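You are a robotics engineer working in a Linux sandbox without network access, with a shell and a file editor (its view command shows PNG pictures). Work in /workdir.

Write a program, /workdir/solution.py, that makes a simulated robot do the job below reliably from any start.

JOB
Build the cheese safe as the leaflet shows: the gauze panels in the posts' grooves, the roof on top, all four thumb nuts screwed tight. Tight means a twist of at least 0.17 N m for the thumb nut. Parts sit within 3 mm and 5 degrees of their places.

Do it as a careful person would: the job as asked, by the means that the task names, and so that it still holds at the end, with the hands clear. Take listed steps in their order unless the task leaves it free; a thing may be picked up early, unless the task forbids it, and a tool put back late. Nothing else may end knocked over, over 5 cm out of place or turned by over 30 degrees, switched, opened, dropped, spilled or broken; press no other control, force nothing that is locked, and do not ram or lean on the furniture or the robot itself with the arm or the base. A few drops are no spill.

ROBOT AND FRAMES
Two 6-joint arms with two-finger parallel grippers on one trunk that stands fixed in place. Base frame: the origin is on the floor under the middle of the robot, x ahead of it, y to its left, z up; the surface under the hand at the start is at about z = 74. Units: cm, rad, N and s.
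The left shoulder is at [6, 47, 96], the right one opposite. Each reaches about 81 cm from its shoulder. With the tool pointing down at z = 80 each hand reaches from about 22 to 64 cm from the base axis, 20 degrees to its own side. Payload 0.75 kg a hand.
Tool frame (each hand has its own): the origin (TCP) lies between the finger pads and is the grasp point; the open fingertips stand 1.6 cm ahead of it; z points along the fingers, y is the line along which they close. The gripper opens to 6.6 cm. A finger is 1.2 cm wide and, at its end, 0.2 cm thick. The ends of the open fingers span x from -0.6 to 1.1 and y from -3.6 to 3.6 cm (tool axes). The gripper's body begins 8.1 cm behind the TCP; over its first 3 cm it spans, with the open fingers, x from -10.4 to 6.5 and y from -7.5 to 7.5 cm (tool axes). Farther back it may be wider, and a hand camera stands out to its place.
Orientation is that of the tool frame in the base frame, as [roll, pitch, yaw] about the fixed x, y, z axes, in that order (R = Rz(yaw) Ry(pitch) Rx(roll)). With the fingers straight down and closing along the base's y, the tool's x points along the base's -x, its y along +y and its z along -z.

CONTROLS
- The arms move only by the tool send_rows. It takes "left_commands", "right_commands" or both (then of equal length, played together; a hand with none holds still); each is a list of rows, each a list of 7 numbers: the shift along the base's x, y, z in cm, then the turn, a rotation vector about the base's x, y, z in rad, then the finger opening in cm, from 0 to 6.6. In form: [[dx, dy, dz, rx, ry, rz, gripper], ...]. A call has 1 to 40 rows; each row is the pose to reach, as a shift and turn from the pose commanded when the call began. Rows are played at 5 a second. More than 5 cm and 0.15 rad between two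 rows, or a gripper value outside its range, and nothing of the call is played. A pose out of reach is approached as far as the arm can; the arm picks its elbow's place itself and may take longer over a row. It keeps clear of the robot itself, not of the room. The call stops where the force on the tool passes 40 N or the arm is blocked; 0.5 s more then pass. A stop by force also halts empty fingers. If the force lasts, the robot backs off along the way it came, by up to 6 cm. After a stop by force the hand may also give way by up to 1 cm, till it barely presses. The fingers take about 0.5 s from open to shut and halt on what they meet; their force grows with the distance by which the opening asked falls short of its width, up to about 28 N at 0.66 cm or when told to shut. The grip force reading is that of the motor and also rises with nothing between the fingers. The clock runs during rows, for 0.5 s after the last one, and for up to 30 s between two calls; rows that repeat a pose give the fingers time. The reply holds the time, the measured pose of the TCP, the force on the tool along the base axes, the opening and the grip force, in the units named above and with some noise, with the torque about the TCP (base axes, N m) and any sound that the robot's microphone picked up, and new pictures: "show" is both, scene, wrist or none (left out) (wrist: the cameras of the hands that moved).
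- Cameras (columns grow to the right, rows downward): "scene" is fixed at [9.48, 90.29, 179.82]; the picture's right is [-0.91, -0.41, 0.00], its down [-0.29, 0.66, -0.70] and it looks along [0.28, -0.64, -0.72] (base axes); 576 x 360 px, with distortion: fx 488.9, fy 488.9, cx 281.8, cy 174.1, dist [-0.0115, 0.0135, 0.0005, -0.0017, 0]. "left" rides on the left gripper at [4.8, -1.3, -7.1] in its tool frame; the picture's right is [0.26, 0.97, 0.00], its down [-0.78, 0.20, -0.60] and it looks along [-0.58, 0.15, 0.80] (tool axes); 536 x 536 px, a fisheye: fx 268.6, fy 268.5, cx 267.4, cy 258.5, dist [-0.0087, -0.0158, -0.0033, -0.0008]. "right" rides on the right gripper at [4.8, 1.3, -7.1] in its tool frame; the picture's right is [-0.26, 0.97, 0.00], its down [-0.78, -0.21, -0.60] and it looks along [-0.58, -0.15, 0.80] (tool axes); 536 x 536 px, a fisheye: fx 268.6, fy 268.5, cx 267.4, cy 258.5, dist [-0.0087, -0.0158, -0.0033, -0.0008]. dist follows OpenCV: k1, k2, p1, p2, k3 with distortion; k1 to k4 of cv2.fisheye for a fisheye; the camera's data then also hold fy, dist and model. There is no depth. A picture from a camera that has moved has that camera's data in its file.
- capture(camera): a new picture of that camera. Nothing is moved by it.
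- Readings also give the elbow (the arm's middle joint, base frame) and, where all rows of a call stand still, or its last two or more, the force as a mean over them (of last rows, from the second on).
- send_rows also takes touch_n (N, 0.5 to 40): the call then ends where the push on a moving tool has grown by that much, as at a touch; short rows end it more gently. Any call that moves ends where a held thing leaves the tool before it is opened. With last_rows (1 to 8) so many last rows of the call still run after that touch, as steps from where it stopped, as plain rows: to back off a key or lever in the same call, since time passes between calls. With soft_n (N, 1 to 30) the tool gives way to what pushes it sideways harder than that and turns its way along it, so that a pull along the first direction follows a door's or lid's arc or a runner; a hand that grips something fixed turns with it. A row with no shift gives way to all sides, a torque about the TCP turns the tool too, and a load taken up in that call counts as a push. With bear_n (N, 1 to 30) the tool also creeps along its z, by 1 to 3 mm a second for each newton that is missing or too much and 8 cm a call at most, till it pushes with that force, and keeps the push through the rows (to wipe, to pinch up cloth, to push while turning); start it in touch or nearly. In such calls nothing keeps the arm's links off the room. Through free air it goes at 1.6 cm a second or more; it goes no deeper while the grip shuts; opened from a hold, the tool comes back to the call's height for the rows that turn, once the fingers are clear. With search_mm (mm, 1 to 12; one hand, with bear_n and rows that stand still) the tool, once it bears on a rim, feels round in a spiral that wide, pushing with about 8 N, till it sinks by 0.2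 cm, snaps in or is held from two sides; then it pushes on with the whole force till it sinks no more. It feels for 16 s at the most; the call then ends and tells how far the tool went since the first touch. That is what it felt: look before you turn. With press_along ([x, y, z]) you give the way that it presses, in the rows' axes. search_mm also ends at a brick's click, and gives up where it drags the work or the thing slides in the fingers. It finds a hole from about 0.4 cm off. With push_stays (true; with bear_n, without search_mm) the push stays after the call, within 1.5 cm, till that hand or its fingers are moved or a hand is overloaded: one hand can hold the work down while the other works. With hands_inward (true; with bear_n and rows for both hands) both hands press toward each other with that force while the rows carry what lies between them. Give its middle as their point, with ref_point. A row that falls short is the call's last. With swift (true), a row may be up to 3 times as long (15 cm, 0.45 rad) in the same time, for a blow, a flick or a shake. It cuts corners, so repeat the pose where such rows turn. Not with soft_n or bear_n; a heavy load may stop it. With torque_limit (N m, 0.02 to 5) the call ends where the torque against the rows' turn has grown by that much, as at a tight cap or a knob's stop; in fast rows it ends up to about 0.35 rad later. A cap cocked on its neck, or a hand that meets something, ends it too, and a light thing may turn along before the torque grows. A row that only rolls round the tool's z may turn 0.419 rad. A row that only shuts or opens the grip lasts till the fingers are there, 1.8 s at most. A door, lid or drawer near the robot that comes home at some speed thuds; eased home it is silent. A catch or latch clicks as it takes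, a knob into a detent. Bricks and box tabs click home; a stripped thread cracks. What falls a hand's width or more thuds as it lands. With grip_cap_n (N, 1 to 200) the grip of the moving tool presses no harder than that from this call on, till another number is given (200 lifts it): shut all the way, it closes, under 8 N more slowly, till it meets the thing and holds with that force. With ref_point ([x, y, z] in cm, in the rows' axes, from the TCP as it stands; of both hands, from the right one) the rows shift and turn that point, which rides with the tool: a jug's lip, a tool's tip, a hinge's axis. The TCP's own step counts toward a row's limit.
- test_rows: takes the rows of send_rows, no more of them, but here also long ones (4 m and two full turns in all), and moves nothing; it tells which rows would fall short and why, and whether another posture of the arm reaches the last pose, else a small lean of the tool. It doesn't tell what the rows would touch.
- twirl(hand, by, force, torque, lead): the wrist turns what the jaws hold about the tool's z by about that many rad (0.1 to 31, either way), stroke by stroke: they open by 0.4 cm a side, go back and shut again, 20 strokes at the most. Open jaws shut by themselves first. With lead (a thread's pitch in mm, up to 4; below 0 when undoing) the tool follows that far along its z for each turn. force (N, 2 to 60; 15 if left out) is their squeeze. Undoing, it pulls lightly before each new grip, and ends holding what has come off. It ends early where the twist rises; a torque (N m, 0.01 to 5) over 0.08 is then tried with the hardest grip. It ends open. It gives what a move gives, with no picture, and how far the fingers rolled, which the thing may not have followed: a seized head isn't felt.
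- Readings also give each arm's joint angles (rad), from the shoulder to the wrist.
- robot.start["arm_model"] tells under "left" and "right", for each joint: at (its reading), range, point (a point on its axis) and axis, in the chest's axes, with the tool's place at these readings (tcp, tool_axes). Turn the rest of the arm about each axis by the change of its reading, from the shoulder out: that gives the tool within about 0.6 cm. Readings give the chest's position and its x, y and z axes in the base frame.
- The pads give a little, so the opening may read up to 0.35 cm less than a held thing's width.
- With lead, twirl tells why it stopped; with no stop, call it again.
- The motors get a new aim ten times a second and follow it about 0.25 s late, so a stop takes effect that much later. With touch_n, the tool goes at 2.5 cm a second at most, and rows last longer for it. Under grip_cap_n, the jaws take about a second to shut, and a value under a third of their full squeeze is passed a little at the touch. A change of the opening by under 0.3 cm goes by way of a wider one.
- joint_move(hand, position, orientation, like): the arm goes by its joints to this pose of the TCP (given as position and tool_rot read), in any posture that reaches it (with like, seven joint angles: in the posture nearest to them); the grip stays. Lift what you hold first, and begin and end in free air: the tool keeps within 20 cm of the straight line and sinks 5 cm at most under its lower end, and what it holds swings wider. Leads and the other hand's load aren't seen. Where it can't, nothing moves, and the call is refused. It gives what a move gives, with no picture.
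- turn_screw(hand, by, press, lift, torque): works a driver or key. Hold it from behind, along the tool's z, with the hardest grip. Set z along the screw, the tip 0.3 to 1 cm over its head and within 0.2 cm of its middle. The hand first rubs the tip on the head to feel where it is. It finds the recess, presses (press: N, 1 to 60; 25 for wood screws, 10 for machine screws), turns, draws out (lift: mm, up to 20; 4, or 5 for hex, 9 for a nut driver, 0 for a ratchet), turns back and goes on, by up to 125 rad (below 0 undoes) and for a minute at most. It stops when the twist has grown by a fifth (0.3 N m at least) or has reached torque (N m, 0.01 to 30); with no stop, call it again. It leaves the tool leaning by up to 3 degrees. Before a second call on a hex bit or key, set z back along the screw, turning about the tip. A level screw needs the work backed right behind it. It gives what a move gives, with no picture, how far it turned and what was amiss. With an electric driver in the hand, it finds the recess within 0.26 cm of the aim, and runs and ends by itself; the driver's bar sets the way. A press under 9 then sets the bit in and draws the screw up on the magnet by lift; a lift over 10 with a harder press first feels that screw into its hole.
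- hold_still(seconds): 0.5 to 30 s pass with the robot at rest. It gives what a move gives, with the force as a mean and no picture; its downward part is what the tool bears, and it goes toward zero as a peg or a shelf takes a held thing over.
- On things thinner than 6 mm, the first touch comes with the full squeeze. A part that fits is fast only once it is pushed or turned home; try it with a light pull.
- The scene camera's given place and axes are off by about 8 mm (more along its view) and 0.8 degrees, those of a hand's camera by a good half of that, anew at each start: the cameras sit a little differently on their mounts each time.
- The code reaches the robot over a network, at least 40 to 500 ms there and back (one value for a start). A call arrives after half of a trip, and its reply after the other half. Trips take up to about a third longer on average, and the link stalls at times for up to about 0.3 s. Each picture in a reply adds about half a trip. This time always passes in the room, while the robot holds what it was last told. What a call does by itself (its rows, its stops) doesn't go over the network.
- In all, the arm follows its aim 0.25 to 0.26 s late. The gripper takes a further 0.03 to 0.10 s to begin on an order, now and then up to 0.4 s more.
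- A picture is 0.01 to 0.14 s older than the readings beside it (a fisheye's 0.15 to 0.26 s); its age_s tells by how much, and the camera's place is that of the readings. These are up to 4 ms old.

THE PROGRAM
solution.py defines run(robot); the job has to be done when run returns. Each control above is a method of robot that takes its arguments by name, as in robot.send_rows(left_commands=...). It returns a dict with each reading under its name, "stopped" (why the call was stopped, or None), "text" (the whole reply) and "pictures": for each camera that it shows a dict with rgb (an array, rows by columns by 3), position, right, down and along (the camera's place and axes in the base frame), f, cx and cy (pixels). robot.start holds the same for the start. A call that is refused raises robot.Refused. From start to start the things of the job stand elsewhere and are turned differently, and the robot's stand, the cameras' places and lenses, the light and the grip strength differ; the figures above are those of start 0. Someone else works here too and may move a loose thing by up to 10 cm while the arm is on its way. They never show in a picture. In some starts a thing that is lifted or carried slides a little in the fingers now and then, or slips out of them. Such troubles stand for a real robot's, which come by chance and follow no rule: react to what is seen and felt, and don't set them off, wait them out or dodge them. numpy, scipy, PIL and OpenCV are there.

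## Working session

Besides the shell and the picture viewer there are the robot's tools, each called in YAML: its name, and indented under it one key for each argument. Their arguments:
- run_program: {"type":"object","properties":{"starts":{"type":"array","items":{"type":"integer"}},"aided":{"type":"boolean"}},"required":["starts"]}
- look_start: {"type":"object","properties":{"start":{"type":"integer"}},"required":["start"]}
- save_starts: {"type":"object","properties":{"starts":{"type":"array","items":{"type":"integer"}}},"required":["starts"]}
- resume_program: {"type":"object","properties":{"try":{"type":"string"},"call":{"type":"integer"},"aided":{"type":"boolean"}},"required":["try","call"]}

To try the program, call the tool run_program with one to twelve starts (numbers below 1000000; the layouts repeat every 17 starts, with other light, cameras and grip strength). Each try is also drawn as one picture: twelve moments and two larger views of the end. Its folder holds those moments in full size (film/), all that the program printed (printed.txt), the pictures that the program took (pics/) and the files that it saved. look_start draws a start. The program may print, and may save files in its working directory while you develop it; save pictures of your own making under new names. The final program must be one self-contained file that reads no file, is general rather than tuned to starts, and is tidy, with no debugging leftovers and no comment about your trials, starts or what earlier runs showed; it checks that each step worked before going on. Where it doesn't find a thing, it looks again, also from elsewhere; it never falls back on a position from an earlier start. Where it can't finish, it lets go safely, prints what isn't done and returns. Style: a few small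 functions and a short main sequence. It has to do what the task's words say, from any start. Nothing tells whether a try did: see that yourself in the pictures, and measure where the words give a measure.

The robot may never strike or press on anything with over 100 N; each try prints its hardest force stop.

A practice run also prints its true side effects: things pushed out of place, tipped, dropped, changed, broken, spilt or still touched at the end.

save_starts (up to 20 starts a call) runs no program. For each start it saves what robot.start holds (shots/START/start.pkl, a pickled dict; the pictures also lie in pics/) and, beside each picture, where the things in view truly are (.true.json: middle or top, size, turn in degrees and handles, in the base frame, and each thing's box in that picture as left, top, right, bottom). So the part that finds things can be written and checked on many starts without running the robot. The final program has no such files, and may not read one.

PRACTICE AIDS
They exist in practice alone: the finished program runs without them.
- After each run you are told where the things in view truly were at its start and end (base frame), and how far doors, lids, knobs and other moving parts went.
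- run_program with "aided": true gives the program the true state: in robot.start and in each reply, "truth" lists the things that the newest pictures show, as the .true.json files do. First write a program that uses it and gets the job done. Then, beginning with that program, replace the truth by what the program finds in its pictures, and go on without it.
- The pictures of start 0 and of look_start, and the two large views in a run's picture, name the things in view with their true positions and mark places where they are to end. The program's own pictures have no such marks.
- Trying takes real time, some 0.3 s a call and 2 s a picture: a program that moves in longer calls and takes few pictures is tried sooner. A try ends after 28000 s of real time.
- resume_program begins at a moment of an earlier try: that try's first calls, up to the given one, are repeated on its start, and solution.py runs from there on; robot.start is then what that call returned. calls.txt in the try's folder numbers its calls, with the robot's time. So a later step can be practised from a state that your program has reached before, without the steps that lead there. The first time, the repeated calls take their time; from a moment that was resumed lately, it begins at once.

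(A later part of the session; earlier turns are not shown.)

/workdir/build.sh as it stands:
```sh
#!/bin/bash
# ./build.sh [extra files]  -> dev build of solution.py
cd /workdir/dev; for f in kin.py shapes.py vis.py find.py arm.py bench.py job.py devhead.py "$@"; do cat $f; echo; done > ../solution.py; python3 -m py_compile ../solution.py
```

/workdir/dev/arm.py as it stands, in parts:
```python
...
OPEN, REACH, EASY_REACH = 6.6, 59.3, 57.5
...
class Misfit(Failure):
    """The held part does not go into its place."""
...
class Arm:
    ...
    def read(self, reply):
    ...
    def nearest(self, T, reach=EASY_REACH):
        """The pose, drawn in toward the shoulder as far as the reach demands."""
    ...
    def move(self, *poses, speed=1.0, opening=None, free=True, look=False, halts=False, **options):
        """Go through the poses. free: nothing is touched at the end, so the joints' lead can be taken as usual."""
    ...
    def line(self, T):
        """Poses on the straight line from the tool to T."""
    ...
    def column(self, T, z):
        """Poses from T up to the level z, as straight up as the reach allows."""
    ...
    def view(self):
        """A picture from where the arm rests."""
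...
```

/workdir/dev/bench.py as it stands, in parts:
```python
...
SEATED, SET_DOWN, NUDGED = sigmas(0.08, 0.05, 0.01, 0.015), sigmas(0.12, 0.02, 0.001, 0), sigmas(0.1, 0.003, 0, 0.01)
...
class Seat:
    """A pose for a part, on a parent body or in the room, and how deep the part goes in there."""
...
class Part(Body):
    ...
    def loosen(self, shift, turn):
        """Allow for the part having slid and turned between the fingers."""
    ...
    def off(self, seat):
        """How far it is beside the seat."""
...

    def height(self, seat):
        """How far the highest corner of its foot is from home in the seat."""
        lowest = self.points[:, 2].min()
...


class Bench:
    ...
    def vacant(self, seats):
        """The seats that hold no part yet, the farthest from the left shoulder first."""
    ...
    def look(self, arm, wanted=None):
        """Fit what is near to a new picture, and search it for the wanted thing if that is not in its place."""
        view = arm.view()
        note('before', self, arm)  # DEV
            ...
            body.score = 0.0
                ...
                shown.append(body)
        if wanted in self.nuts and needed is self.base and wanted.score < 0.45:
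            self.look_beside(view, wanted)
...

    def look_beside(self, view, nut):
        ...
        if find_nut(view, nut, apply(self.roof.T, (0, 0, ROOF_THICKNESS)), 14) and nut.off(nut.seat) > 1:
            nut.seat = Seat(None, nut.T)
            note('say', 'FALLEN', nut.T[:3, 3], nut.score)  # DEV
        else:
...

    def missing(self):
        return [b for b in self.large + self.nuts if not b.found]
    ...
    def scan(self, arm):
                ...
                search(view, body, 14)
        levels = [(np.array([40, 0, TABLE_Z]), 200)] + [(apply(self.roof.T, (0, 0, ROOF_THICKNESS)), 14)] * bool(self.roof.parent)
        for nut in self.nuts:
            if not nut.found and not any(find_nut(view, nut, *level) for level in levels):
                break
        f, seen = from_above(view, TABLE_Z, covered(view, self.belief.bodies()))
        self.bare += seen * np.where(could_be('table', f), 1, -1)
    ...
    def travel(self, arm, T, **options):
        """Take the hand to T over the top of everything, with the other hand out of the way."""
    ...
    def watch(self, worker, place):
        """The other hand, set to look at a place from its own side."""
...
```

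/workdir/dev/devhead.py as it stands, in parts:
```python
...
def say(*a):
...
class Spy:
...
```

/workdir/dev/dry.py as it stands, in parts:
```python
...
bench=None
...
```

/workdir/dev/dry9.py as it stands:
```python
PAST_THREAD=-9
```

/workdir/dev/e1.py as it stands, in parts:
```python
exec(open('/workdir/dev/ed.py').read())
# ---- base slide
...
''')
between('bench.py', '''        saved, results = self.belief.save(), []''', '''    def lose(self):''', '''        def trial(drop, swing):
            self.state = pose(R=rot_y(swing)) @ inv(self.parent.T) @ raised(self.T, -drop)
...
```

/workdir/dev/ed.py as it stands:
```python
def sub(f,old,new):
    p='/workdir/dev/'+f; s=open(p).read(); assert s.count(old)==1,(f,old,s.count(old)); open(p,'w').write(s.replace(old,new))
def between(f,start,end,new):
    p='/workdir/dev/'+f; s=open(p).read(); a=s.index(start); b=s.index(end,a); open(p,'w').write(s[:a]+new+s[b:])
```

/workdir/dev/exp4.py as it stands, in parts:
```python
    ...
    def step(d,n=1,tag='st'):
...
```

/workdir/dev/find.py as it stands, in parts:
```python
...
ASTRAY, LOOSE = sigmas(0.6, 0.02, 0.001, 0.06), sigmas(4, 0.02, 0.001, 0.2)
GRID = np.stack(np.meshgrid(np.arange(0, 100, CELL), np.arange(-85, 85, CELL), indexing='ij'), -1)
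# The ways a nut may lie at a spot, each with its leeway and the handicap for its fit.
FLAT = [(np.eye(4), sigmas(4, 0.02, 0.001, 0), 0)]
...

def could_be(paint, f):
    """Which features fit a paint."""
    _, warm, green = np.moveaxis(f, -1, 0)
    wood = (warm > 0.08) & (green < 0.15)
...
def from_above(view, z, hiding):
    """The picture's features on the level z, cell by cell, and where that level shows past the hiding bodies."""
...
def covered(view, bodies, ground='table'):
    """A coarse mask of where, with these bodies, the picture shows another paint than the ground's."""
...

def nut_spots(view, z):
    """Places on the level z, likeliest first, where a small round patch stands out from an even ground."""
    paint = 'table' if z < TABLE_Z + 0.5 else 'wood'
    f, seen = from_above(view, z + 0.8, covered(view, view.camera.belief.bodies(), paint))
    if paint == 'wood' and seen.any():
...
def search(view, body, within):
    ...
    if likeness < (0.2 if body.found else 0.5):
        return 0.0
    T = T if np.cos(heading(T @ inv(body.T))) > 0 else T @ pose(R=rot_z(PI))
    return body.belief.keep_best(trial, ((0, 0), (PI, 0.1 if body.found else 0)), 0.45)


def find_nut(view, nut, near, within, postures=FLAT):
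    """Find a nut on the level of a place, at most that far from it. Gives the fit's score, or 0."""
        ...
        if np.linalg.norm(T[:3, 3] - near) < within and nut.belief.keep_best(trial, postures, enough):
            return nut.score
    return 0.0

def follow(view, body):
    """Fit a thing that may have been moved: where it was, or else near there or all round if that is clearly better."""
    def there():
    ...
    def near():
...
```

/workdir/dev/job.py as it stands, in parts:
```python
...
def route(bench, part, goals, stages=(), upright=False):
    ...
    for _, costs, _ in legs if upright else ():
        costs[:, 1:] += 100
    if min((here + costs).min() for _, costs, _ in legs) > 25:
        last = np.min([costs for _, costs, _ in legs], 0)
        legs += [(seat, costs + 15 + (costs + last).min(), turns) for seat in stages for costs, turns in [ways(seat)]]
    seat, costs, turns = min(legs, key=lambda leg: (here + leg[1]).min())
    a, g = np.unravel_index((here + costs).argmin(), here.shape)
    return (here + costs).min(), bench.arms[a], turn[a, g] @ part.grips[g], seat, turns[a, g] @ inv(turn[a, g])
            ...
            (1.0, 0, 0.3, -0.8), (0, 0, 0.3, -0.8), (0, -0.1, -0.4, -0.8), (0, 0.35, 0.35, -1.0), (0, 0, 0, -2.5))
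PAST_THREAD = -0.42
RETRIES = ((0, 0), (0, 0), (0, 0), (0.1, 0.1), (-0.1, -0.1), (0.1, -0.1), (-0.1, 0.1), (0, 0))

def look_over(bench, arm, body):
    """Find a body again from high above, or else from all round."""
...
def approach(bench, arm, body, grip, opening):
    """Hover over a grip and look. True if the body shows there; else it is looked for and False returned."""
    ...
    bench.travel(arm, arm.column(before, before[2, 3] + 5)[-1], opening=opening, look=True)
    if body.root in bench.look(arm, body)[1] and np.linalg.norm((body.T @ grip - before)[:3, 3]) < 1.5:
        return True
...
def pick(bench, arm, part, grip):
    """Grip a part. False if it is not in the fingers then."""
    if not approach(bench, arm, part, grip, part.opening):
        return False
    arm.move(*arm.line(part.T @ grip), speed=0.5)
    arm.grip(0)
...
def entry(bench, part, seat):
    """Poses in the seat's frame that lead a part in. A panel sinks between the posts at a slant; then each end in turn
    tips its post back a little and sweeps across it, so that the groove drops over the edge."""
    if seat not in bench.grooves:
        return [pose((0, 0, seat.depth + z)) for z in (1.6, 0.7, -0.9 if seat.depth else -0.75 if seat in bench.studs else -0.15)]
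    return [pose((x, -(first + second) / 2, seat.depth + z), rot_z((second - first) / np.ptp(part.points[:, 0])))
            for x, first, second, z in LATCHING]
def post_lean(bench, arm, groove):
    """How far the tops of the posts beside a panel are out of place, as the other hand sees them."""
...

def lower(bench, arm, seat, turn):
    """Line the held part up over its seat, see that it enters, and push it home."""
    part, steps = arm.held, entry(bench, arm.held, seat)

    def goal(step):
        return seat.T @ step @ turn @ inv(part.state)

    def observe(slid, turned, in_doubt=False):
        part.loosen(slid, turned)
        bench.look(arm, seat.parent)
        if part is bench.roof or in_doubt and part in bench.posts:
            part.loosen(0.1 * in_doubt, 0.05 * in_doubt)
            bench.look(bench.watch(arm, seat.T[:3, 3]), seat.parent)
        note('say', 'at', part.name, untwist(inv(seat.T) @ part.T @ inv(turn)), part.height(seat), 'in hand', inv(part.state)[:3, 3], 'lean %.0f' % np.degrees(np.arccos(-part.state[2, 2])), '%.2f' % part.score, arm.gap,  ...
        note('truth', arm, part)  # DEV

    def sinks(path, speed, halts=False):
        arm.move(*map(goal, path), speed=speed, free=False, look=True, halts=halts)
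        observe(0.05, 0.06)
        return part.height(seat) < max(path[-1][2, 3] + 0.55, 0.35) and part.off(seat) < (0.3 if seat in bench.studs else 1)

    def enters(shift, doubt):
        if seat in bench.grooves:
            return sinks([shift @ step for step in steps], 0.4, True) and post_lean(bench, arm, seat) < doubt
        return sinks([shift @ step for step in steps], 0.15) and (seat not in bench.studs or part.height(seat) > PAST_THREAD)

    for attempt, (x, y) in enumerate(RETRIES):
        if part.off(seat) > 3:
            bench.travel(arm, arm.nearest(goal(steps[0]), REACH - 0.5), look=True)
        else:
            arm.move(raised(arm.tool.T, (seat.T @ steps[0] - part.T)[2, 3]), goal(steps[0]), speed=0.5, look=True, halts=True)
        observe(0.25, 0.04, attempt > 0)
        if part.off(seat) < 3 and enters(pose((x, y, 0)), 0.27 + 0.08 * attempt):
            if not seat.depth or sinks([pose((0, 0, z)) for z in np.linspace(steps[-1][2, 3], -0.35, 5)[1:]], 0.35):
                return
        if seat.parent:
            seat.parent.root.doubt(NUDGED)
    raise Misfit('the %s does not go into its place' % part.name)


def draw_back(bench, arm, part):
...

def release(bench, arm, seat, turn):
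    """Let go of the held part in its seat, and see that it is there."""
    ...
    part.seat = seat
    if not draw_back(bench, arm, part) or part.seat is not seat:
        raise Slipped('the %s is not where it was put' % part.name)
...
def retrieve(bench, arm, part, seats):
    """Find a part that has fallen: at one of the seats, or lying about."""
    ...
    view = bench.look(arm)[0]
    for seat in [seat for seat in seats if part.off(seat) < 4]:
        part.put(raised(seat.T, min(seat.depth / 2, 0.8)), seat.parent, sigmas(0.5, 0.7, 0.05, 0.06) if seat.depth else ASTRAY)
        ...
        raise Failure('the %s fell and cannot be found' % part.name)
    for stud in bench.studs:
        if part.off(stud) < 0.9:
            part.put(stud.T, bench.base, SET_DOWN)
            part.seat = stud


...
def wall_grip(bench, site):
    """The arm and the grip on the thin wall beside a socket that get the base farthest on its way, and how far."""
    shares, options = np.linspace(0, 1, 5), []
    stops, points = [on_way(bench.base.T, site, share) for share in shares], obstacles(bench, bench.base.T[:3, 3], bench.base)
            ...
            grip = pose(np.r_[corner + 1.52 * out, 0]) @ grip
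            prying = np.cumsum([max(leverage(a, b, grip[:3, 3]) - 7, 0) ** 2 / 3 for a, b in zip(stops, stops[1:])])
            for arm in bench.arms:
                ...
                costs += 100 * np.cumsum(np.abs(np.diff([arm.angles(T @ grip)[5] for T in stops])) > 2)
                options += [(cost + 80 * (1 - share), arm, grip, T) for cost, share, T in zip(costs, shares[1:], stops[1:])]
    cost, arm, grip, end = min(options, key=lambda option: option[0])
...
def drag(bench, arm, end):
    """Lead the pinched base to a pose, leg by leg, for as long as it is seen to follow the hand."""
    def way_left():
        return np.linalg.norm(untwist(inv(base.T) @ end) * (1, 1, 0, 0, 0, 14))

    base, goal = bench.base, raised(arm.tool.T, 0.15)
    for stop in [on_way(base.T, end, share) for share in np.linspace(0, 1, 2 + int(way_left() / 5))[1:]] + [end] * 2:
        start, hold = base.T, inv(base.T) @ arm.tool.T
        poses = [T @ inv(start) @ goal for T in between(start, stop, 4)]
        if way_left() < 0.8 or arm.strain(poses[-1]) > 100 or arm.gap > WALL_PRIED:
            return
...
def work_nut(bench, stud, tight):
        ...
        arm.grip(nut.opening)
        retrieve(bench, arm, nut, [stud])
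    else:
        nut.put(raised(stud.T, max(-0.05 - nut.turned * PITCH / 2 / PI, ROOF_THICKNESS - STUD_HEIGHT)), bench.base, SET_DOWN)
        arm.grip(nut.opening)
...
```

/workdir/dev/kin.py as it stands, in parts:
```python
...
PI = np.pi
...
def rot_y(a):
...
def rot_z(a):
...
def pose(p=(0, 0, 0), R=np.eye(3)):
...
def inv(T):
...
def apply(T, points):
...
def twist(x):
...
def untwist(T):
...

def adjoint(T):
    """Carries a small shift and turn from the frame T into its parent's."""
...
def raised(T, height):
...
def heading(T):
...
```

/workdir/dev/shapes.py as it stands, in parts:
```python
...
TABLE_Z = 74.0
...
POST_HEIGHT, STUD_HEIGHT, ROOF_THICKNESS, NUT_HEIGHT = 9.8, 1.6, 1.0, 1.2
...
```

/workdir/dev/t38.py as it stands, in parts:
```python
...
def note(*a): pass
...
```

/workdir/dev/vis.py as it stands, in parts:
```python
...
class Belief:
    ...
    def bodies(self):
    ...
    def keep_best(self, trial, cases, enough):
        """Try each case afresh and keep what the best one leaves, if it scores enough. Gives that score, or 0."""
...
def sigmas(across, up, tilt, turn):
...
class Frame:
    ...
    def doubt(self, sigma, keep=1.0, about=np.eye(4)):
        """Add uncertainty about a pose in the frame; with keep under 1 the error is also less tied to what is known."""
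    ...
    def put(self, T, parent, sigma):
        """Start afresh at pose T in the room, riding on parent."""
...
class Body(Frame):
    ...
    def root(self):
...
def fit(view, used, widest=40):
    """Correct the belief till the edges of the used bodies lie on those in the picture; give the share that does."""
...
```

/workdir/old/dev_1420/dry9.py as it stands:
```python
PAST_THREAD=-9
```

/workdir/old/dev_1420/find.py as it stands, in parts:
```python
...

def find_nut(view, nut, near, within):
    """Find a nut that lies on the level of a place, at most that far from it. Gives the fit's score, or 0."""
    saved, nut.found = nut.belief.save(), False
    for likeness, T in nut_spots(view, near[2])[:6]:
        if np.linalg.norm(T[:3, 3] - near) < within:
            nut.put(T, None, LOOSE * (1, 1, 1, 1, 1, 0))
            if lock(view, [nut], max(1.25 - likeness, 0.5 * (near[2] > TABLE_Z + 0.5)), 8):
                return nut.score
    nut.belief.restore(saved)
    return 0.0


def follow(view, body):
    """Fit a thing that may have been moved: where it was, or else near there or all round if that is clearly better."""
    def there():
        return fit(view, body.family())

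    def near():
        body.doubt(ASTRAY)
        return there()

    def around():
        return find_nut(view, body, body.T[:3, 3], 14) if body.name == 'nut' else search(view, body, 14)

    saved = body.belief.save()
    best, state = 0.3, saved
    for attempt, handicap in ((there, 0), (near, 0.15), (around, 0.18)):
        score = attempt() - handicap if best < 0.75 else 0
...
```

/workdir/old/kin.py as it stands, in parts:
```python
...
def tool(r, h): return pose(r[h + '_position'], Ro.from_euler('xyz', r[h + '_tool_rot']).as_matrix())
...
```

View /workdir/pics/m.png

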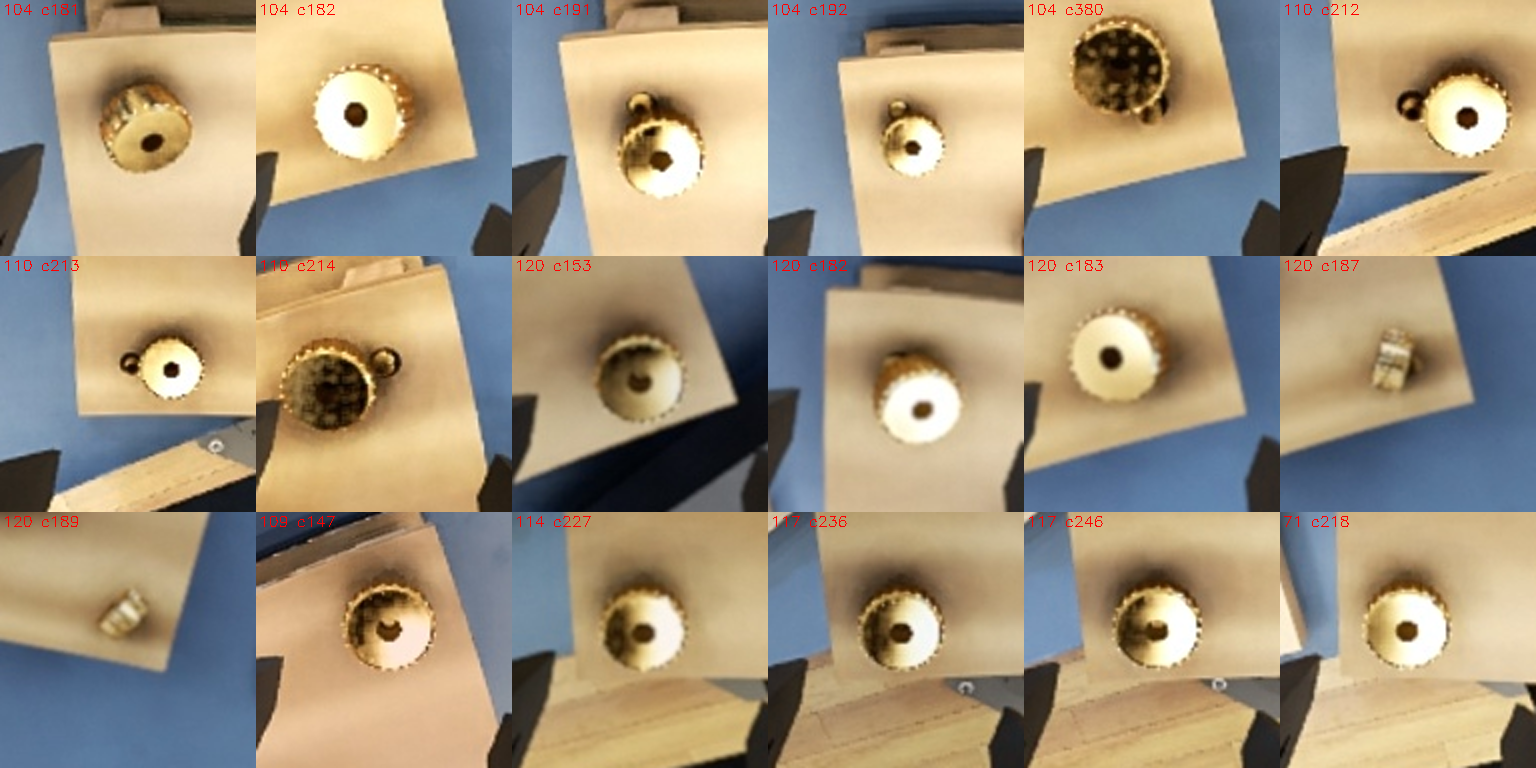

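```bash
cd /workdir; cat > dev/e2.py <<'EOF'
exec(open('/workdir/dev/ed.py').read())
between('find.py', '# The ways a nut may lie', '\n\ndef could_be', '''# Where a nut may be, from a stud's tip: on the stud, leaning on it, or beside it.
AT_STUD = [pose((0, 0, -0.3))] + [pose(R=rot_z(k * PI / 4)) @ pose((0.63, 0, -0.21), rot_y(0.38)) for k in range(8)]
AT_STUD += [pose(R=rot_z(k * PI / 6)) @ pose((1.6, 0, ROOF_THICKNESS - STUD_HEIGHT)) for k in range(12)]
''')
between('find.py', 'def find_nut(', 'def follow(', '''def find_nut(view, nut, near, within):
    """Find a nut that lies on the level of a place, at most that far from it. Gives the fit's score, or 0."""
    def trial(T):
        nut.put(T, None, LOOSE * (1, 1, 1, 1, 1, 0))
        return fit(view, [nut], 8)

    for likeness, T in nut_spots(view, near[2], [b for b in nut.belief.bodies() if b is not nut])[:6]:
        enough = max(1.25 - likeness, 0.5 * (near[2] > TABLE_Z + 0.5))
        if np.linalg.norm(T[:3, 3] - near) < within and nut.belief.keep_best(trial, [(T,)], enough):
            nut.seat = Seat(None, nut.T)
            return nut.score
    return 0.0


def find_at_stud(view, nut, stud):
    """Find a nut on a stud, leaning on it or beside it."""
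    def trial(T):
        nut.put(stud.T @ T, stud.parent, sigmas(0.25, 0.04, 0.13 * abs(T[2, 0]), 0))
        return fit(view, [nut], 8)

    if not nut.belief.keep_best(trial, zip(AT_STUD), 0.5):
        return False
    nut.seat = stud if nut.off(stud) < 0.7 and not nut.leans() else Seat(stud.parent, nut.state)
    return True


''')
sub('find.py', '''            nut.seat = Seat(None, nut.T)
            return nut.score''', '''            return nut.score''')
sub('find.py', '''def nut_spots(view, z):
    """Places on the level z, likeliest first, where a small round patch stands out from an even ground."""''', '''def nut_spots(view, z, known):
    """Places on the level z, likeliest first, where a small round patch that is no known body stands out from an even ground."""''')
sub('find.py', 'covered(view, view.camera.belief.bodies(), paint))', 'covered(view, known, paint))')
sub('bench.py', '''    def height(self, seat):''', '''    def leans(self):
        return self.T[2, 2] < 0.98

    def height(self, seat):''')
between('bench.py', '''        if wanted in self.nuts and needed is self.base''', '''    def missing(self):''', '''        if wanted in self.nuts and needed is self.base and wanted.score < 0.5:
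            self.find_on_roof(view, wanted, 3)
        note('view', view, arm, roots, shown)  # DEV
        return view, shown

    def find_on_roof(self, view, nut, within):
        """Find a nut at a stud that is at most so far from where it was, or anywhere on the roof."""
        studs = [s for s in self.studs if nut.off(s) < within and (s is nut.seat or self.vacant([s]))]
        if any(find_at_stud(view, nut, stud) for stud in studs):
            note('say', 'AT STUD', nut.seat in self.studs, nut.leans(), nut.T[:3, 3], nut.score)  # DEV
            return True
        if find_nut(view, nut, apply(self.roof.T, (0, 0, ROOF_THICKNESS)), 14):
            nut.put(nut.T, self.roof, SET_DOWN)
            nut.seat = next((s for s in studs if nut.off(s) < 0.7), Seat(self.roof, nut.state))
            note('say', 'FALLEN', nut.T[:3, 3], nut.score)  # DEV
            return True
        return False

''')
between('bench.py', '''        levels = [(np.array([40, 0, TABLE_Z])''', '''        f, seen = from_above(view, TABLE_Z, covered''', '''        for nut in self.nuts:
            if not (nut.found or find_nut(view, nut, (40, 0, TABLE_Z), 200) or self.roof.parent and self.find_on_roof(view, nut, 200)):
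                break
''')

sub('job.py', '''PAST_THREAD = -0.42
''', '''# A stud has play in its hole and is hidden by the nut, so the nut dabs round the middle before it is pushed on there.
DABBING = [(0, 0, 3.6), (0, 0, 0.7)] + [(*spot, z) for spot in ((0.17, 0), (-0.08, 0.15), (-0.08, -0.15)) for z in (0.3, -0.45, 0.3)]
DABBING += [(0, 0, 0.3), (0, 0, -0.75)]
PAST_THREAD, SPLAY = -0.42, 0.13
''')
between('job.py', '''    if seat not in bench.grooves:
        return [pose''', '''    return [pose((x, -(first''', '''    if seat in bench.studs:
        return [pose(place) for place in DABBING]
    if seat not in bench.grooves:
        return [pose((0, 0, seat.depth + z)) for z in (1.6, 0.7, -0.9 if seat.depth else -0.15)]
''')
between('job.py', 'def lower(bench', 'def release(', '''def lower(bench, arm, seat, turn):
    """Line the held part up over its seat, see that it enters, and push it home."""
    part, steps, on_stud = arm.held, entry(bench, arm.held, seat), seat in bench.studs
    note('lower', bench, arm, seat, steps)  # DEV

    def goal(step):
        return seat.T @ step @ turn @ inv(part.state) @ pose((SPLAY * on_stud, 0, 0))

    def observe(slid, turned, in_doubt=False):
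        part.loosen(slid, turned)
        shown = bench.look(arm, seat.parent)[1]
        if part is bench.roof or in_doubt and part in bench.posts:
            part.loosen(0.1 * in_doubt, 0.05 * in_doubt)
            shown += bench.look(bench.watch(arm, seat.T[:3, 3]), seat.parent)[1]
        note('say', 'at', part.name, untwist(inv(seat.T) @ part.T @ inv(turn)), part.height(seat), 'in hand', inv(part.state)[:3, 3], 'lean %.0f' % np.degrees(np.arccos(-part.state[2, 2])), '%.2f' % part.score, arm.gap, arm.reply[arm.hand + '_contact_force'])  # DEV
        note('truth', arm, part)  # DEV
        return not seat.parent or seat.parent.root in shown

    def sinks(path, speed, halts=False):
        arm.move(*map(goal, path), speed=speed, free=False, look=True, halts=halts)
        observe(0.05, 0.06)
        return part.height(seat) < max(path[-1][2, 3] + 0.55, 0.35) and part.off(seat) < (0.45 if on_stud else 1)

    def enters(shift, doubt):
        if seat in bench.grooves:
            return sinks([shift @ step for step in steps], 0.4, True) and post_lean(bench, arm, seat) < doubt
        return sinks([shift @ step for step in steps], 0.15, on_stud) and (not on_stud or part.height(seat) > PAST_THREAD)

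    for attempt, (x, y) in enumerate(RETRIES):
        if part.off(seat) > 3 or not attempt:
            bench.travel(arm, arm.nearest(goal(steps[0]), REACH - 0.5), look=True)
        else:
            arm.move(raised(arm.tool.T, (seat.T @ steps[0] - part.T)[2, 3]), goal(steps[0]), speed=0.5, look=True, halts=True)
        if not observe(0.25, 0.04, attempt > 0) and not attempt:
            look_over(bench, arm, seat.parent)
        elif part.off(seat) < 3:
            if enters(pose((x, y, 0)), 0.27 + 0.08 * attempt):
                if not seat.depth or sinks([pose((0, 0, z)) for z in np.linspace(steps[-1][2, 3], -0.35, 5)[1:]], 0.35):
                    return
            steps = [step for step in steps if not on_stud or step[2, 3] < 1]
        if seat.parent:
            seat.parent.root.doubt(NUDGED)
    raise Misfit('the %s does not go into its place' % part.name)


def draw_back(bench, arm, part):
    """Rise from a part that has been let go of, and tell whether it shows."""
    part.root.doubt(NUDGED)
    for _ in range(2):
        arm.move(*arm.column(arm.tool.T, arm.tool.T[2, 3] + 6), speed=0.6, look=True)
        bench.look(arm, part)
        note('say', 'placed', untwist(inv(part.seat.T) @ part.T), part.score, part.count)  # DEV
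        note('truth', arm, part)  # DEV
        if part.score > (0.4 if part.seat in bench.studs else 0.17):
            return True
    return False


''')
sub('job.py', '''    if part.off(seat) > 3 or not attempt:''', '''    if part.off(seat) > 3:''')
sub('job.py', '''    for seat in [seat for seat in seats if part.off(seat) < 4]:''', '''    for seat in [seat for seat in seats if part.off(seat) < 4 and seat not in bench.studs]:''')
sub('job.py', '''    for stud in bench.studs:
        if part.off(stud) < 0.9:
            part.put(stud.T, bench.base, SET_DOWN)
            part.seat = stud
''', '')
sub('job.py', '''        return 0.0
    T = pose(np.r_[nut.T[:2, 3], bench.crown''', '''        return 0.0
    if nut.score < 0.4:
        retrieve(bench, arm, nut, [])
        return 0.0
    T = pose(np.r_[nut.T[:2, 3], bench.crown''')
sub('job.py', 'retrieve(bench, arm, nut, [stud])', 'retrieve(bench, arm, nut, [])')
sub('job.py', 'ROOF_THICKNESS - STUD_HEIGHT)), bench.base, SET_DOWN)', 'ROOF_THICKNESS - STUD_HEIGHT)), bench.roof, SET_DOWN)')
sub('job.py', '''        costs[:, 1:] += 100
    if min((here + costs).min() for _, costs, _ in legs) > 25:
        last = np.min([costs for _, costs, _ in legs], 0)
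        legs += [(seat''', '''        costs[:, 1:] += 100
    last = np.min([costs for _, costs, _ in legs], 0)
    if upright and part.leans():
        legs = []
    if not legs or (here + last).min() > 25:
        legs += [(seat''')
EOF
python3 dev/e2.py; sed -n '/^def route/,/^# ---/p;/^def retrieve/,/^# ---/p;/^def start_nut/,/^def let_go/p' dev/job.py
```

```text
def route(bench, part, goals, stages=(), upright=False):
    """The cheapest way to a goal, with a new grip at a stage where needed: its cost, and the first leg's
    arm, grip on the part, seat, and grip on the seat."""
    def ways(seat):
        return ways_to_hold(bench, part, seat.T, seat.depth)

    here, turn = ways_to_hold(bench, part, part.T, part.seat.depth)
    legs = [(seat, *ways(seat)) for seat in goals]
    for _, costs, _ in legs if upright else ():
        costs[:, 1:] += 100
    last = np.min([costs for _, costs, _ in legs], 0)
    if upright and part.leans():
        legs = []
    if not legs or (here + last).min() > 25:
        legs += [(seat, costs + 15 + (costs + last).min(), turns) for seat in stages for costs, turns in [ways(seat)]]
    seat, costs, turns = min(legs, key=lambda leg: (here + leg[1]).min())
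    a, g = np.unravel_index((here + costs).argmin(), here.shape)
    return (here + costs).min(), bench.arms[a], turn[a, g] @ part.grips[g], seat, turns[a, g] @ inv(turn[a, g])


# ---------------------------------------------------------------- picking and putting
def retrieve(bench, arm, part, seats):
    """Find a part that has fallen: at one of the seats, or lying about."""
    part.lose()
    bench.travel(arm, arm.column(arm.tool.T, bench.top() + 12)[-1], opening=OPEN, look=True)
    view = bench.look(arm)[0]
    for seat in [seat for seat in seats if part.off(seat) < 4 and seat not in bench.studs]:
        part.put(raised(seat.T, min(seat.depth / 2, 0.8)), seat.parent, sigmas(0.5, 0.7, 0.05, 0.06) if seat.depth else ASTRAY)
        if lock(view, [part], 0.45) and (seat.depth or part.off(seat) < 0.9):
            part.seat = seat
            return
        part.lose()
    bench.scan(arm)
    bench.survey()
    if not part.found:
        raise Failure('the %s fell and cannot be found' % part.name)


def bring(bench, part, goals, stages=(), upright=False, finish=release):
    """Move a part to one of the goals, and finish there."""
    for _ in range(9):
        cost, arm, grip, seat, turn = route(bench, part, goals, stages, upright)
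        note('say', 'route', part.name, cost, arm.hand, 'lean', np.degrees(np.arccos(-grip[2, 2])), seat.T[:3, 3], seat in goals)  # DEV
        if cost > 100:
            raise Failure('the %s cannot be reached' % part.name)
        try:
            if pick(bench, arm, part, grip) and goes_in(bench, arm, seat, turn):
                if seat in goals:
                    return finish(bench, arm, seat, turn)
                release(bench, arm, seat, turn)
        except Slipped:
            note('say', 'SLIPPED')  # DEV
            retrieve(bench, arm, part, (part.seat, Seat(seat.parent, seat.state @ turn, seat.depth) if seat.depth else seat))
            if part.seat in bench.studs:
                return
    raise Failure('the %s could not be moved' % part.name)


# ---------------------------------------------------------------- sliding the base to where the arms can build on it
def start_nut(bench, arm, seat, turn):
    """Turn the nut that has been set on its stud into the thread."""
    arm.held.turned = 0.0
    stroke(arm, arm.held, ROLL - arm.roll)
    release(bench, arm, seat, raised(turn, -0.1))


def work_nut(bench, stud, tight):
    """Screw the nut on a stud part of the way down, or tight, and give the twist that it bore."""
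    nut = next(nut for nut in bench.nuts if nut.seat is stud)
    costs, turns = ways_to_hold(bench, nut, nut.T, 0)
    a = costs[:, 0].argmin()
    arm, grip = bench.arms[a], turns[a, 0] @ nut.grips[0]
    if not approach(bench, arm, nut, grip, nut.opening) or nut.seat is not stud:
        return 0.0
    if nut.score < 0.4:
        retrieve(bench, arm, nut, [])
        return 0.0
    T = pose(np.r_[nut.T[:2, 3], bench.crown.T[2, 3] + ROOF_THICKNESS + 1.9], (nut.T @ grip)[:3, :3])
    arm.move(*arm.line(T @ OFF_CENTRE), speed=0.5)
    arm.grip(0)
    borne = screw_down(arm, nut, T, max(nut.turned, FREE_RUN) + 6 if tight else WELL_ON) - WRIST_FRICTION
    if abs(arm.gap - nut.width) > 0.3 and borne <= TIGHT:
        arm.grip(nut.opening)
        retrieve(bench, arm, nut, [])
    else:
        nut.put(raised(stud.T, max(-0.05 - nut.turned * PITCH / 2 / PI, ROOF_THICKNESS - STUD_HEIGHT)), bench.roof, SET_DOWN)
        arm.grip(nut.opening)
        draw_back(bench, arm, nut)
    return borne


def start_nuts(bench):
    """Set a nut on each bare stud and turn it well on."""
    bench.survey()
    if bench.missing():
        raise Failure('a thumb nut is not to be seen')
    stages = [Seat(bench.roof, pose((x, y, ROOF_THICKNESS))) for x in (-3.5, 3.5) for y in (-5.5, 5.5)]
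    for _ in range(9):
        if not bench.vacant(bench.studs):
            return
        stud = bench.vacant(bench.studs)[0]
        nut = min((n for n in bench.nuts if n.seat not in bench.studs), key=lambda n: n.off(stud))
        bring(bench, nut, [stud], stages, upright=True, finish=start_nut)
        work_nut(bench, nut.seat, tight=False)
        note('state', bench)  # DEV
    raise Failure('a thumb nut does not stay on its stud')


def set_nuts(bench):
    """Start all four nuts, then tighten them crosswise."""
    for stud in bench.studs[::2] + bench.studs[1::2]:
        for margin in (0.08, 0.06, 0.03, 0, 0):
            start_nuts(bench)
            borne = work_nut(bench, stud, tight=True)
            if borne > TIGHT + margin:
                print('A thumb nut is tight, with a twist of about %.2f N m.' % borne)
                break
        else:
            raise Failure('a thumb nut does not come tight')


def let_go(bench):
```

```bash
cd /workdir; cat > dev/e3.py <<'EOF'
exec(open('/workdir/dev/ed.py').read())
sub('job.py', "    note('lower', bench, arm, seat, steps)  # DEV\n", '')
between('find.py', '# Where a nut may be', '\n\ndef could_be', '''# Where a nut may be, from a stud's tip: on the stud, leaning on it, or beside it.
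AT_STUD = [twist((out * np.cos(a), out * np.sin(a), z, -tilt * np.sin(a), tilt * np.cos(a), 0))
           for out, z, tilt, ways in ((0, -0.3, 0, 1), (0.63, -0.21, 0.38, 8), (1.6, -0.6, 0, 12)) for a in np.arange(ways) * 2 * PI / ways]
''')
sub('find.py', '''        nut.put(stud.T @ T, stud.parent, sigmas(0.25, 0.04, 0.13 * abs(T[2, 0]), 0))
''', '''        nut.put(stud.T @ T @ pose(R=rot_z(heading(nut.T) - heading(stud.T))), stud.parent, sigmas(0.25, 0.05, 1 - T[2, 2], 0))
''')
sub('bench.py', 'needed is self.base and wanted.score < 0.5:', 'needed is self.base and (wanted.score < 0.5 or wanted.leans()):')
sub('job.py', '''    if not draw_back(bench, arm, part) or part.seat is not seat:''', '''    if not draw_back(bench, arm, part):''')
sub('job.py', '''                if seat in goals:
                    return finish(bench, arm, seat, turn)
                release(bench, arm, seat, turn)
''', '''                (finish if seat in goals else release)(bench, arm, seat, turn)
''')
sub('job.py', '''            if part.seat in bench.studs:
                return
''', '''        if part.seat in goals + bench.studs:
            return
''')
sub('job.py', '''    if not approach(bench, arm, part, grip, part.opening):
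        return False
    arm.move(*arm.line(part.T @ grip), speed=0.5)''', '''    if not approach(bench, arm, part, grip, part.opening) or part.seat in bench.studs:
        return False
    arm.move(*arm.line(part.T @ grip), speed=0.5)''')
sub('job.py', 'np.linalg.norm((body.T @ grip - before)[:3, 3]) < 1.5:', 'apart(before, body.T @ grip, 5) < 1.6:')
sub('job.py', '''    def way_left():
        return np.linalg.norm(untwist(inv(base.T) @ end) * (1, 1, 0, 0, 0, 14))

''', '')
sub('job.py', 'int(way_left() / 5)', 'int(apart(base.T, end, 14) / 5)')
sub('job.py', 'if way_left() < 0.8', 'if apart(start, end, 14) < 0.8')
sub('kin.py', '''def adjoint(T):''', '''def apart(a, b, radius):
    """The distance between two poses, with their turn counted at a radius."""
    return np.linalg.norm(untwist(inv(a) @ b) * np.repeat((1, radius), 3))


def adjoint(T):''')
EOF
python3 dev/e3.py; cat > dev/x9.py <<'EOF'
_lower, _DAB, NLOW = lower, DABBING, [0]
def lower(bench, arm, seat, turn):
    global DABBING
    if seat not in bench.studs: return _lower(bench, arm, seat, turn)
    k = NLOW[0]; NLOW[0] += 1; keep = seat.state; a = 1000 * Spy.clock % 6.283
    r = {0: 0.3, 2: 0.5}.get(k, 0)
    if k == 2: DABBING = _DAB[:2] + _DAB[-1:]
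    seat.state = keep @ pose((r * np.cos(a), r * np.sin(a), 0)); say('INJECT', k, float(r), (seat.T[:3, :3] @ (seat.state - keep)[:3, 3]) @ arm.tool.T[:3, :3])
    try: _lower(bench, arm, seat, turn)
    finally: seat.state, DABBING = keep, _DAB
EOF
(python3 dev/dry.py 0 1 2 3 4 5 6 7 /workdir/dev/dry9.py > /tmp/d1.txt 2>&1 &  python3 dev/dry.py 8 9 10 11 12 13 14 15 16 /workdir/dev/dry9.py > /tmp/d2.txt 2>&1; wait); cat /tmp/d1.txt /tmp/d2.txt | cut -c1-420
```

```text
/workdir/dev/job.py:148: RuntimeWarning: invalid value encountered in arccos
  note('say', 'at', part.name, untwist(inv(seat.T) @ part.T @ inv(turn)), part.height(seat), 'in hand', inv(part.state)[:3, 3], 'lean %.0f' % np.degrees(np.arccos(-part.state[2, 2])), '%.2f' % part.score, arm.gap, arm.reply[arm.hand + '_contact_force'])  # DEV
A thumb nut is tight, with a twist of about 0.33 N m.
A thumb nut is tight, with a twist of about 0.33 N m.
A thumb nut is tight, with a twist of about 0.33 N m.
A thumb nut is tight, with a twist of about 0.33 N m.
0 (39,14,78 c46 e30) slideL0.00:4 (39,14,78 c44 e30) poL12:4 poL12:4 poL24:5 poL36:9 paL0:1 paL0:1 paL0:1 paL0:1 roR40:23 nuR40*:50 nuL0:20 nuR30*:29 nuL0:8 nuR30*:30 nuL0:8 nuR30*:29 nuL0:8 | t650 c229 v107 (np.float64(1.1), 'hand right c111 None') 3s
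A thumb nut is tight, with a twist of about 0.33 N m.
A thumb nut is tight, with a twist of about 0.33 N m.
A thumb nut is tight, with a twist of about 0.33 N m.
A thumb nut is tight, with a twist of about 0.33 N m.
1 (33,6,72 c10 e21) slideL0.00:1 (33,6,72 c9 e21) poL24:5 poL0:1 poL0:1 poL0:0 paL10:2 paL10:2 paL0:1 paL0:1 roR20:3 nuR0:8 nuR40*:43 nuL0:8 nuR15*:24 nuL0:8 nuR15*:25 nuL0:8 | t624 c217 v100 (np.float64(1.5), 'hand right c105 None') 3s
A thumb nut is tight, with a twist of about 0.33 N m.
A thumb nut is tight, with a twist of about 0.33 N m.
A thumb nut is tight, with a twist of about 0.33 N m.
A thumb nut is tight, with a twist of about 0.33 N m.
2 (31,7,-96 c13 e21) slideL0.00:2 (31,7,-96 c11 e21) poL12:2 poL0:1 poL0:1 poL0:1 paL10:2 paL0:1 paL0:1 paL0:1 roR20:3 nuR0:9 nuR0:8 nuR0*:24 nuL0:8 nuR0*:24 nuL0:8 | t612 c212 v99 (np.float64(1.9), 'hand left c15 None') 3s
A thumb nut is tight, with a twist of about 0.33 N m.
A thumb nut is tight, with a twist of about 0.33 N m.
A thumb nut is tight, with a twist of about 0.33 N m.
A thumb nut is tight, with a twist of about 0.33 N m.
3 (34,6,74 c22 e26) slideL0.00:5 (34,6,74 c21 e26) poL24:5 poL0:1 poL0:1 poL0:0 paL10:3 paL10:2 paL0:1 paL0:1 roR20:3 nuR15*:32 nuR0:15 nuR0:14 nuR15*:25 nuL0:8 nuR15*:25 nuL0:8 | t623 c218 v101 (np.float64(1.7), 'hand left c68 None') 3s
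A thumb nut is tight, with a twist of about 0.33 N m.
A thumb nut is tight, with a twist of about 0.33 N m.
A thumb nut is tight, with a twist of about 0.33 N m.
A thumb nut is tight, with a twist of about 0.33 N m.
4 (34,7,-105 c18 e25) slideL0.00:5 (34,7,-105 c17 e25) poL12:16 poL12:5 poL12:4 poL24:4 paL10:2 paL10:2 paL0:1 paL0:1 roR20:3 nuR30*:41 nuR0:20 nuR40*:46 nuL0:8 nuR30*:32 nuL0:8 nuR15*:25 nuL0:8 | t651 c227 v105 (np.float64(1.7), 'hand left c69 None') 3s
A thumb nut is tight, with a twist of about 0.33 N m.
A thumb nut is tight, with a twist of about 0.33 N m.
A thumb nut is tight, with a twist of about 0.33 N m.
A thumb nut is tight, with a twist of about 0.33 N m.
5 (34,5,82 c73 e26) slideR0.00:1 (34,5,82 c77 e26) poL24*:23 poR0:1 poL24*:23 poL0:1 poL36:18 poL36:29 paL20:7 paL10:2 paL0:1 paL0:1 roR20:3 nuR40*:44 nuR0:8 nuR30*:29 nuL0:8 nuR0*:23 nuL0:8 nuR0*:23 nuL0:8 | t697 c247 v115 (np.float64(0.8), 'hand left c56 post') 4s
A thumb nut is tight, with a twist of about 0.33 N m.
A thumb nut is tight, with a twist of about 0.33 N m.
A thumb nut is tight, with a twist of about 0.33 N m.
A thumb nut is tight, with a twist of about 0.33 N m.
6 (38,5,80 c232 e30) slideL0.00:1 (38,6,80 c142 e30) slideL0.00:0 (38,6,80 c142 e30) poL12*:21 poR12:2 poL36:15 poL24:7 poL36:9 paL20:7 paL10:9 paL0:1 paL0:1 roR30:7 nuR0:28 nuR0:24 nuR30*:29 nuL0:8 nuR30*:29 nuL0:8 | t658 c229 v106 (np.float64(1.0), 'hand left c76 None') 4s
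A thumb nut is tight, with a twist of about 0.33 N m.
A thumb nut is tight, with a twist of about 0.33 N m.
A thumb nut is tight, with a twist of about 0.33 N m.
A thumb nut is tight, with a twist of about 0.33 N m.
7 (34,14,-91 c24 e26) nuR15:3 (34,14,-91 c24 e26) slideL0.00:17 (34,14,-91 c23 e26) poL0:1 poL0:1 poL12:3 poL12:1 paL0:1 paL0:1 paL0:1 paL0:1 roR40:11 nuR30*:29 nuL0:8 nuR30*:31 nuL0:8 nuL15*:28 nuL0:8 nuR30*:29 nuL0:8 | t674 c234 v110 (np.float64(1.8), 'hand right c113 None') 4s
A thumb nut is tight, with a twist of about 0.33 N m.
A thumb nut is tight, with a twist of about 0.33 N m.
A thumb nut is tight, with a twist of about 0.33 N m.
A thumb nut is tight, with a twist of about 0.33 N m.
8 (33,7,-111 c11 e21) slideL0.00:8 (33,7,-111 c10 e21) poL24:5 poL0:1 poL0:1 poL0:0 paL10:2 paL10:2 paL0:1 paL0:1 roR20:3 nuR30*:39 nuR0:19 nuL30*:29 nuL0:8 nuL0:22 nuR30*:28 nuL0:8 | t642 c218 v102 (np.float64(1.1), 'hand left c2 None') 3s
A thumb nut is tight, with a twist of about 0.33 N m.
A thumb nut is tight, with a twist of about 0.33 N m.
A thumb nut is tight, with a twist of about 0.33 N m.
A thumb nut is tight, with a twist of about 0.33 N m.
9 (32,8,76 c16 e21) slideL0.00:3 (31,8,76 c13 e21) poL12:2 poL0:1 poL0:1 poL0:0 paL0:1 paL0:1 paL0:1 paL0:1 roR20:3 nuR30*:49 nuR0:25 nuR30*:29 nuL0:8 nuR30*:28 nuL0:8 nuR15*:24 nuL0:8 | t653 c230 v107 (np.float64(1.6), 'hand right c110 None') 3s
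A thumb nut is tight, with a twist of about 0.33 N m.
A thumb nut is tight, with a twist of about 0.33 N m.
A thumb nut is tight, with a twist of about 0.33 N m.
A thumb nut is tight, with a twist of about 0.33 N m.
10 (34,7,74 c16 e24) slideL0.00:6 (34,7,74 c15 e24) poL12:14 poL12:2 poL12:4 poL24:4 paL10:2 paL10:2 paL0:1 paL0:1 roR20:3 nuR30*:37 nuR0:16 nuR0:8 nuR15*:26 nuL0:8 nuR40*:36 nuL0:8 | t615 c217 v101 (np.float64(1.6), 'hand right c109 None') 3s
A thumb nut is tight, with a twist of about 0.33 N m.
A thumb nut is tight, with a twist of about 0.33 N m.
A thumb nut is tight, with a twist of about 0.33 N m.
A thumb nut is tight, with a twist of about 0.33 N m.
11 (31,9,64 c17 e21) nuR15:2 (30,8,74 c14 e21) slideR0.00:1 (30,8,74 c13 e21) poL12:2 poL0:1 poL0:1 poL0:0 paL10:6 paL0:1 paL0:1 paL0:1 roR20:3 nuR40*:51 nuR0:17 nuR0:15 nuR15*:24 nuL0:8 nuR15*:24 nuL0:8 | t655 c229 v107 (np.float64(1.1), 'hand right c119 None') 4s
A thumb nut is tight, with a twist of about 0.33 N m.
A thumb nut is tight, with a twist of about 0.33 N m.
A thumb nut is tight, with a twist of about 0.33 N m.
A thumb nut is tight, with a twist of about 0.33 N m.
12 (34,6,75 c20 e26) slideL0.00:0 (34,6,75 c19 e26) poL24:11 poL0:1 poL0:2 poL12:1 paL10:3 paL10:2 paL0:1 paL0:1 roR20:3 nuR0:12 nuR0:8 nuR15*:24 nuL0:8 nuR40*:45 nuL0:8 | t602 c209 v96 (np.float64(0.9), 'hand left c12 None') 3s
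A thumb nut is tight, with a twist of about 0.33 N m.
A thumb nut is tight, with a twist of about 0.33 N m.
A thumb nut is tight, with a twist of about 0.33 N m.
A thumb nut is tight, with a twist of about 0.33 N m.
13 (33,7,74 c11 e21) slideL0.00:27 (33,7,74 c9 e21) poL12:5 poL0:1 poL0:1 poL12:2 paL10:2 paL10:2 paL0:1 paL0:1 roR20:3 nuR0:9 nuR0:8 nuR15*:24 nuL0:8 nuR15*:24 nuL0:8 | t612 c212 v99 (np.float64(-0.9), 'hand left c5 None') 3s
A thumb nut is tight, with a twist of about 0.33 N m.
A thumb nut is tight, with a twist of about 0.33 N m.
A thumb nut is tight, with a twist of about 0.33 N m.
A thumb nut is tight, with a twist of about 0.33 N m.
14 (33,7,-108 c10 e21) slideR0.00:8 (33,7,-108 c9 e21) poL24:5 poL0:1 poL0:1 poL0:0 paL10:1 paL10:2 paL0:1 paL0:1 roR20:3 nuR30*:39 nuR0:17 nuR0:8 nuL30*:36 nuL0:8 nuR15*:24 nuL0:8 | t623 c220 v102 (np.float64(1.3), 'hand left c152 nut') 3s
A thumb nut is tight, with a twist of about 0.33 N m.
A thumb nut is tight, with a twist of about 0.33 N m.
A thumb nut is tight, with a twist of about 0.33 N m.
A thumb nut is tight, with a twist of about 0.33 N m.
15 (38,6,77 c110 e30) slideL0.00:8 (38,6,77 c110 e30) poL24*:23 poR12:1 poL24*:23 poL0:1 poL24:7 poL24:7 paL20:6 paL10:10 paL0:1 paL0:1 roR20:6 nuR0:19 nuR0:8 nuR15*:25 nuL0:8 nuR15*:25 nuL0:8 | t662 c232 v109 (np.float64(1.0), 'hand left c78 None') 3s
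A thumb nut is tight, with a twist of about 0.33 N m.
A thumb nut is tight, with a twist of about 0.33 N m.
A thumb nut is tight, with a twist of about 0.33 N m.
A thumb nut is tight, with a twist of about 0.33 N m.
16 (33,13,91 c24 e26) slideL0.00:6 (33,13,91 c22 e26) poL0:1 poL0:1 poL0:0 poL12:2 paL0:1 paL0:1 paL0:1 paL0:1 roR40:11 nuR30*:29 nuL0:8 nuR30*:33 nuL0:8 nuR30*:29 nuL0:8 nuR40*:37 nuL0:8 | t654 c228 v107 (np.float64(1.8), 'hand right c105 None') 3s
```

```bash
cd /workdir; python3 - <<'EOF'
exec(open('/workdir/dev/ed.py').read())
sub('job.py','shares, options = np.linspace(0, 1, 5), []','shares, options = np.linspace(0, 1, 13), []')
sub('job.py','- 7, 0) ** 2 / 3 for','- 7, 0) ** 2 / 12 for')
sub('job.py','for cost, share, T in zip(costs, shares[1:], stops[1:])]','for cost, share, T in zip(costs[2:], shares[3:], stops[3:])]')
EOF
cat > dry.sh <<'EOF'
cd /workdir; (python3 dev/dry.py 0 1 2 3 4 5 6 7 /workdir/dev/dry9.py > /tmp/d1.txt 2>&1 &  python3 dev/dry.py 8 9 10 11 12 13 14 15 16 /workdir/dev/dry9.py > /tmp/d2.txt 2>&1; wait); cat /tmp/d1.txt /tmp/d2.txt | grep -v "thumb nut is tight\|note(\|Warning" | sed 's/ po[LR].*|/ |/; s/np.float64//'
EOF
bash dry.sh
```

```text
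0 (39,14,78 c46 e30) slideL0.00:5 (39,14,78 c44 e30) | t650 c229 v107 ((1.1), 'hand right c111 None') 3s
1 (33,6,72 c10 e21) slideL0.00:1 (33,6,72 c9 e21) | t624 c217 v100 ((1.5), 'hand right c105 None') 3s
2 (31,7,-96 c13 e21) slideL0.00:2 (31,7,-96 c11 e21) | t612 c212 v99 ((1.9), 'hand left c15 None') 3s
3 (34,6,74 c22 e26) slideL0.00:5 (34,6,74 c21 e26) | t623 c218 v101 ((1.7), 'hand left c68 None') 3s
4 (34,7,-105 c18 e25) slideL0.00:5 (34,7,-105 c17 e25) | t651 c227 v105 ((1.7), 'hand left c69 None') 3s
5 (34,5,82 c73 e26) slideR0.00:1 (34,5,82 c77 e26) | t697 c247 v115 ((0.8), 'hand left c56 post') 4s
6 (38,5,80 c232 e30) slideL0.00:1 (38,6,80 c142 e30) slideL0.00:0 (38,6,80 c142 e30) | t658 c229 v106 ((1.0), 'hand left c76 None') 4s
7 (34,14,-91 c24 e26) nuR15:3 (34,14,-91 c24 e26) slideL1.12:10 (35,14,-96 c24 e26) slideL0.00:0 (35,14,-96 c24 e26) | t695 c242 v112 ((1.8), 'hand right c121 None') 4s
8 (33,7,-111 c11 e21) slideL0.00:6 (33,7,-111 c10 e21) | t642 c218 v102 ((1.1), 'hand left c2 None') 3s
9 (32,8,76 c16 e21) slideL0.00:4 (31,8,76 c13 e21) | t653 c230 v107 ((1.6), 'hand right c110 None') 3s
10 (34,7,74 c16 e24) slideL0.00:5 (34,7,74 c15 e24) | t615 c217 v101 ((1.6), 'hand right c109 None') 3s
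11 (31,9,64 c17 e21) nuR15:2 (30,8,74 c14 e21) slideR0.00:2 (30,8,74 c13 e21) | t655 c229 v107 ((1.1), 'hand right c119 None') 4s
12 (34,6,75 c20 e26) slideL0.00:0 (34,6,75 c19 e26) | t602 c209 v96 ((0.9), 'hand left c12 None') 3s
13 (33,7,74 c11 e21) slideL4.40:28 (33,6,70 c10 e21) slideL0.00:8 (33,6,70 c10 e21) | t642 c221 v102 ((1.1), 'hand left c16 None') 4s
14 (33,7,-108 c10 e21) slideR0.33:7 (32,7,-107 c10 e21) slideR0.00:1 (32,7,-107 c9 e21) | t639 c227 v104 ((1.7), 'hand left c78 None') 4s
15 (38,6,77 c110 e30) slideL0.00:10 (38,6,77 c110 e30) | t662 c232 v109 ((1.0), 'hand left c78 None') 4s
16 (33,13,91 c24 e26) slideL0.00:7 (33,13,91 c22 e26) | t654 c228 v107 ((1.8), 'hand right c105 None') 3s
```

```bash
cd /workdir; ./build.sh x9.py; df -h /workdir | tail -1
```

```text
/dev/vda        252G  3.7G   78G   5% /
```

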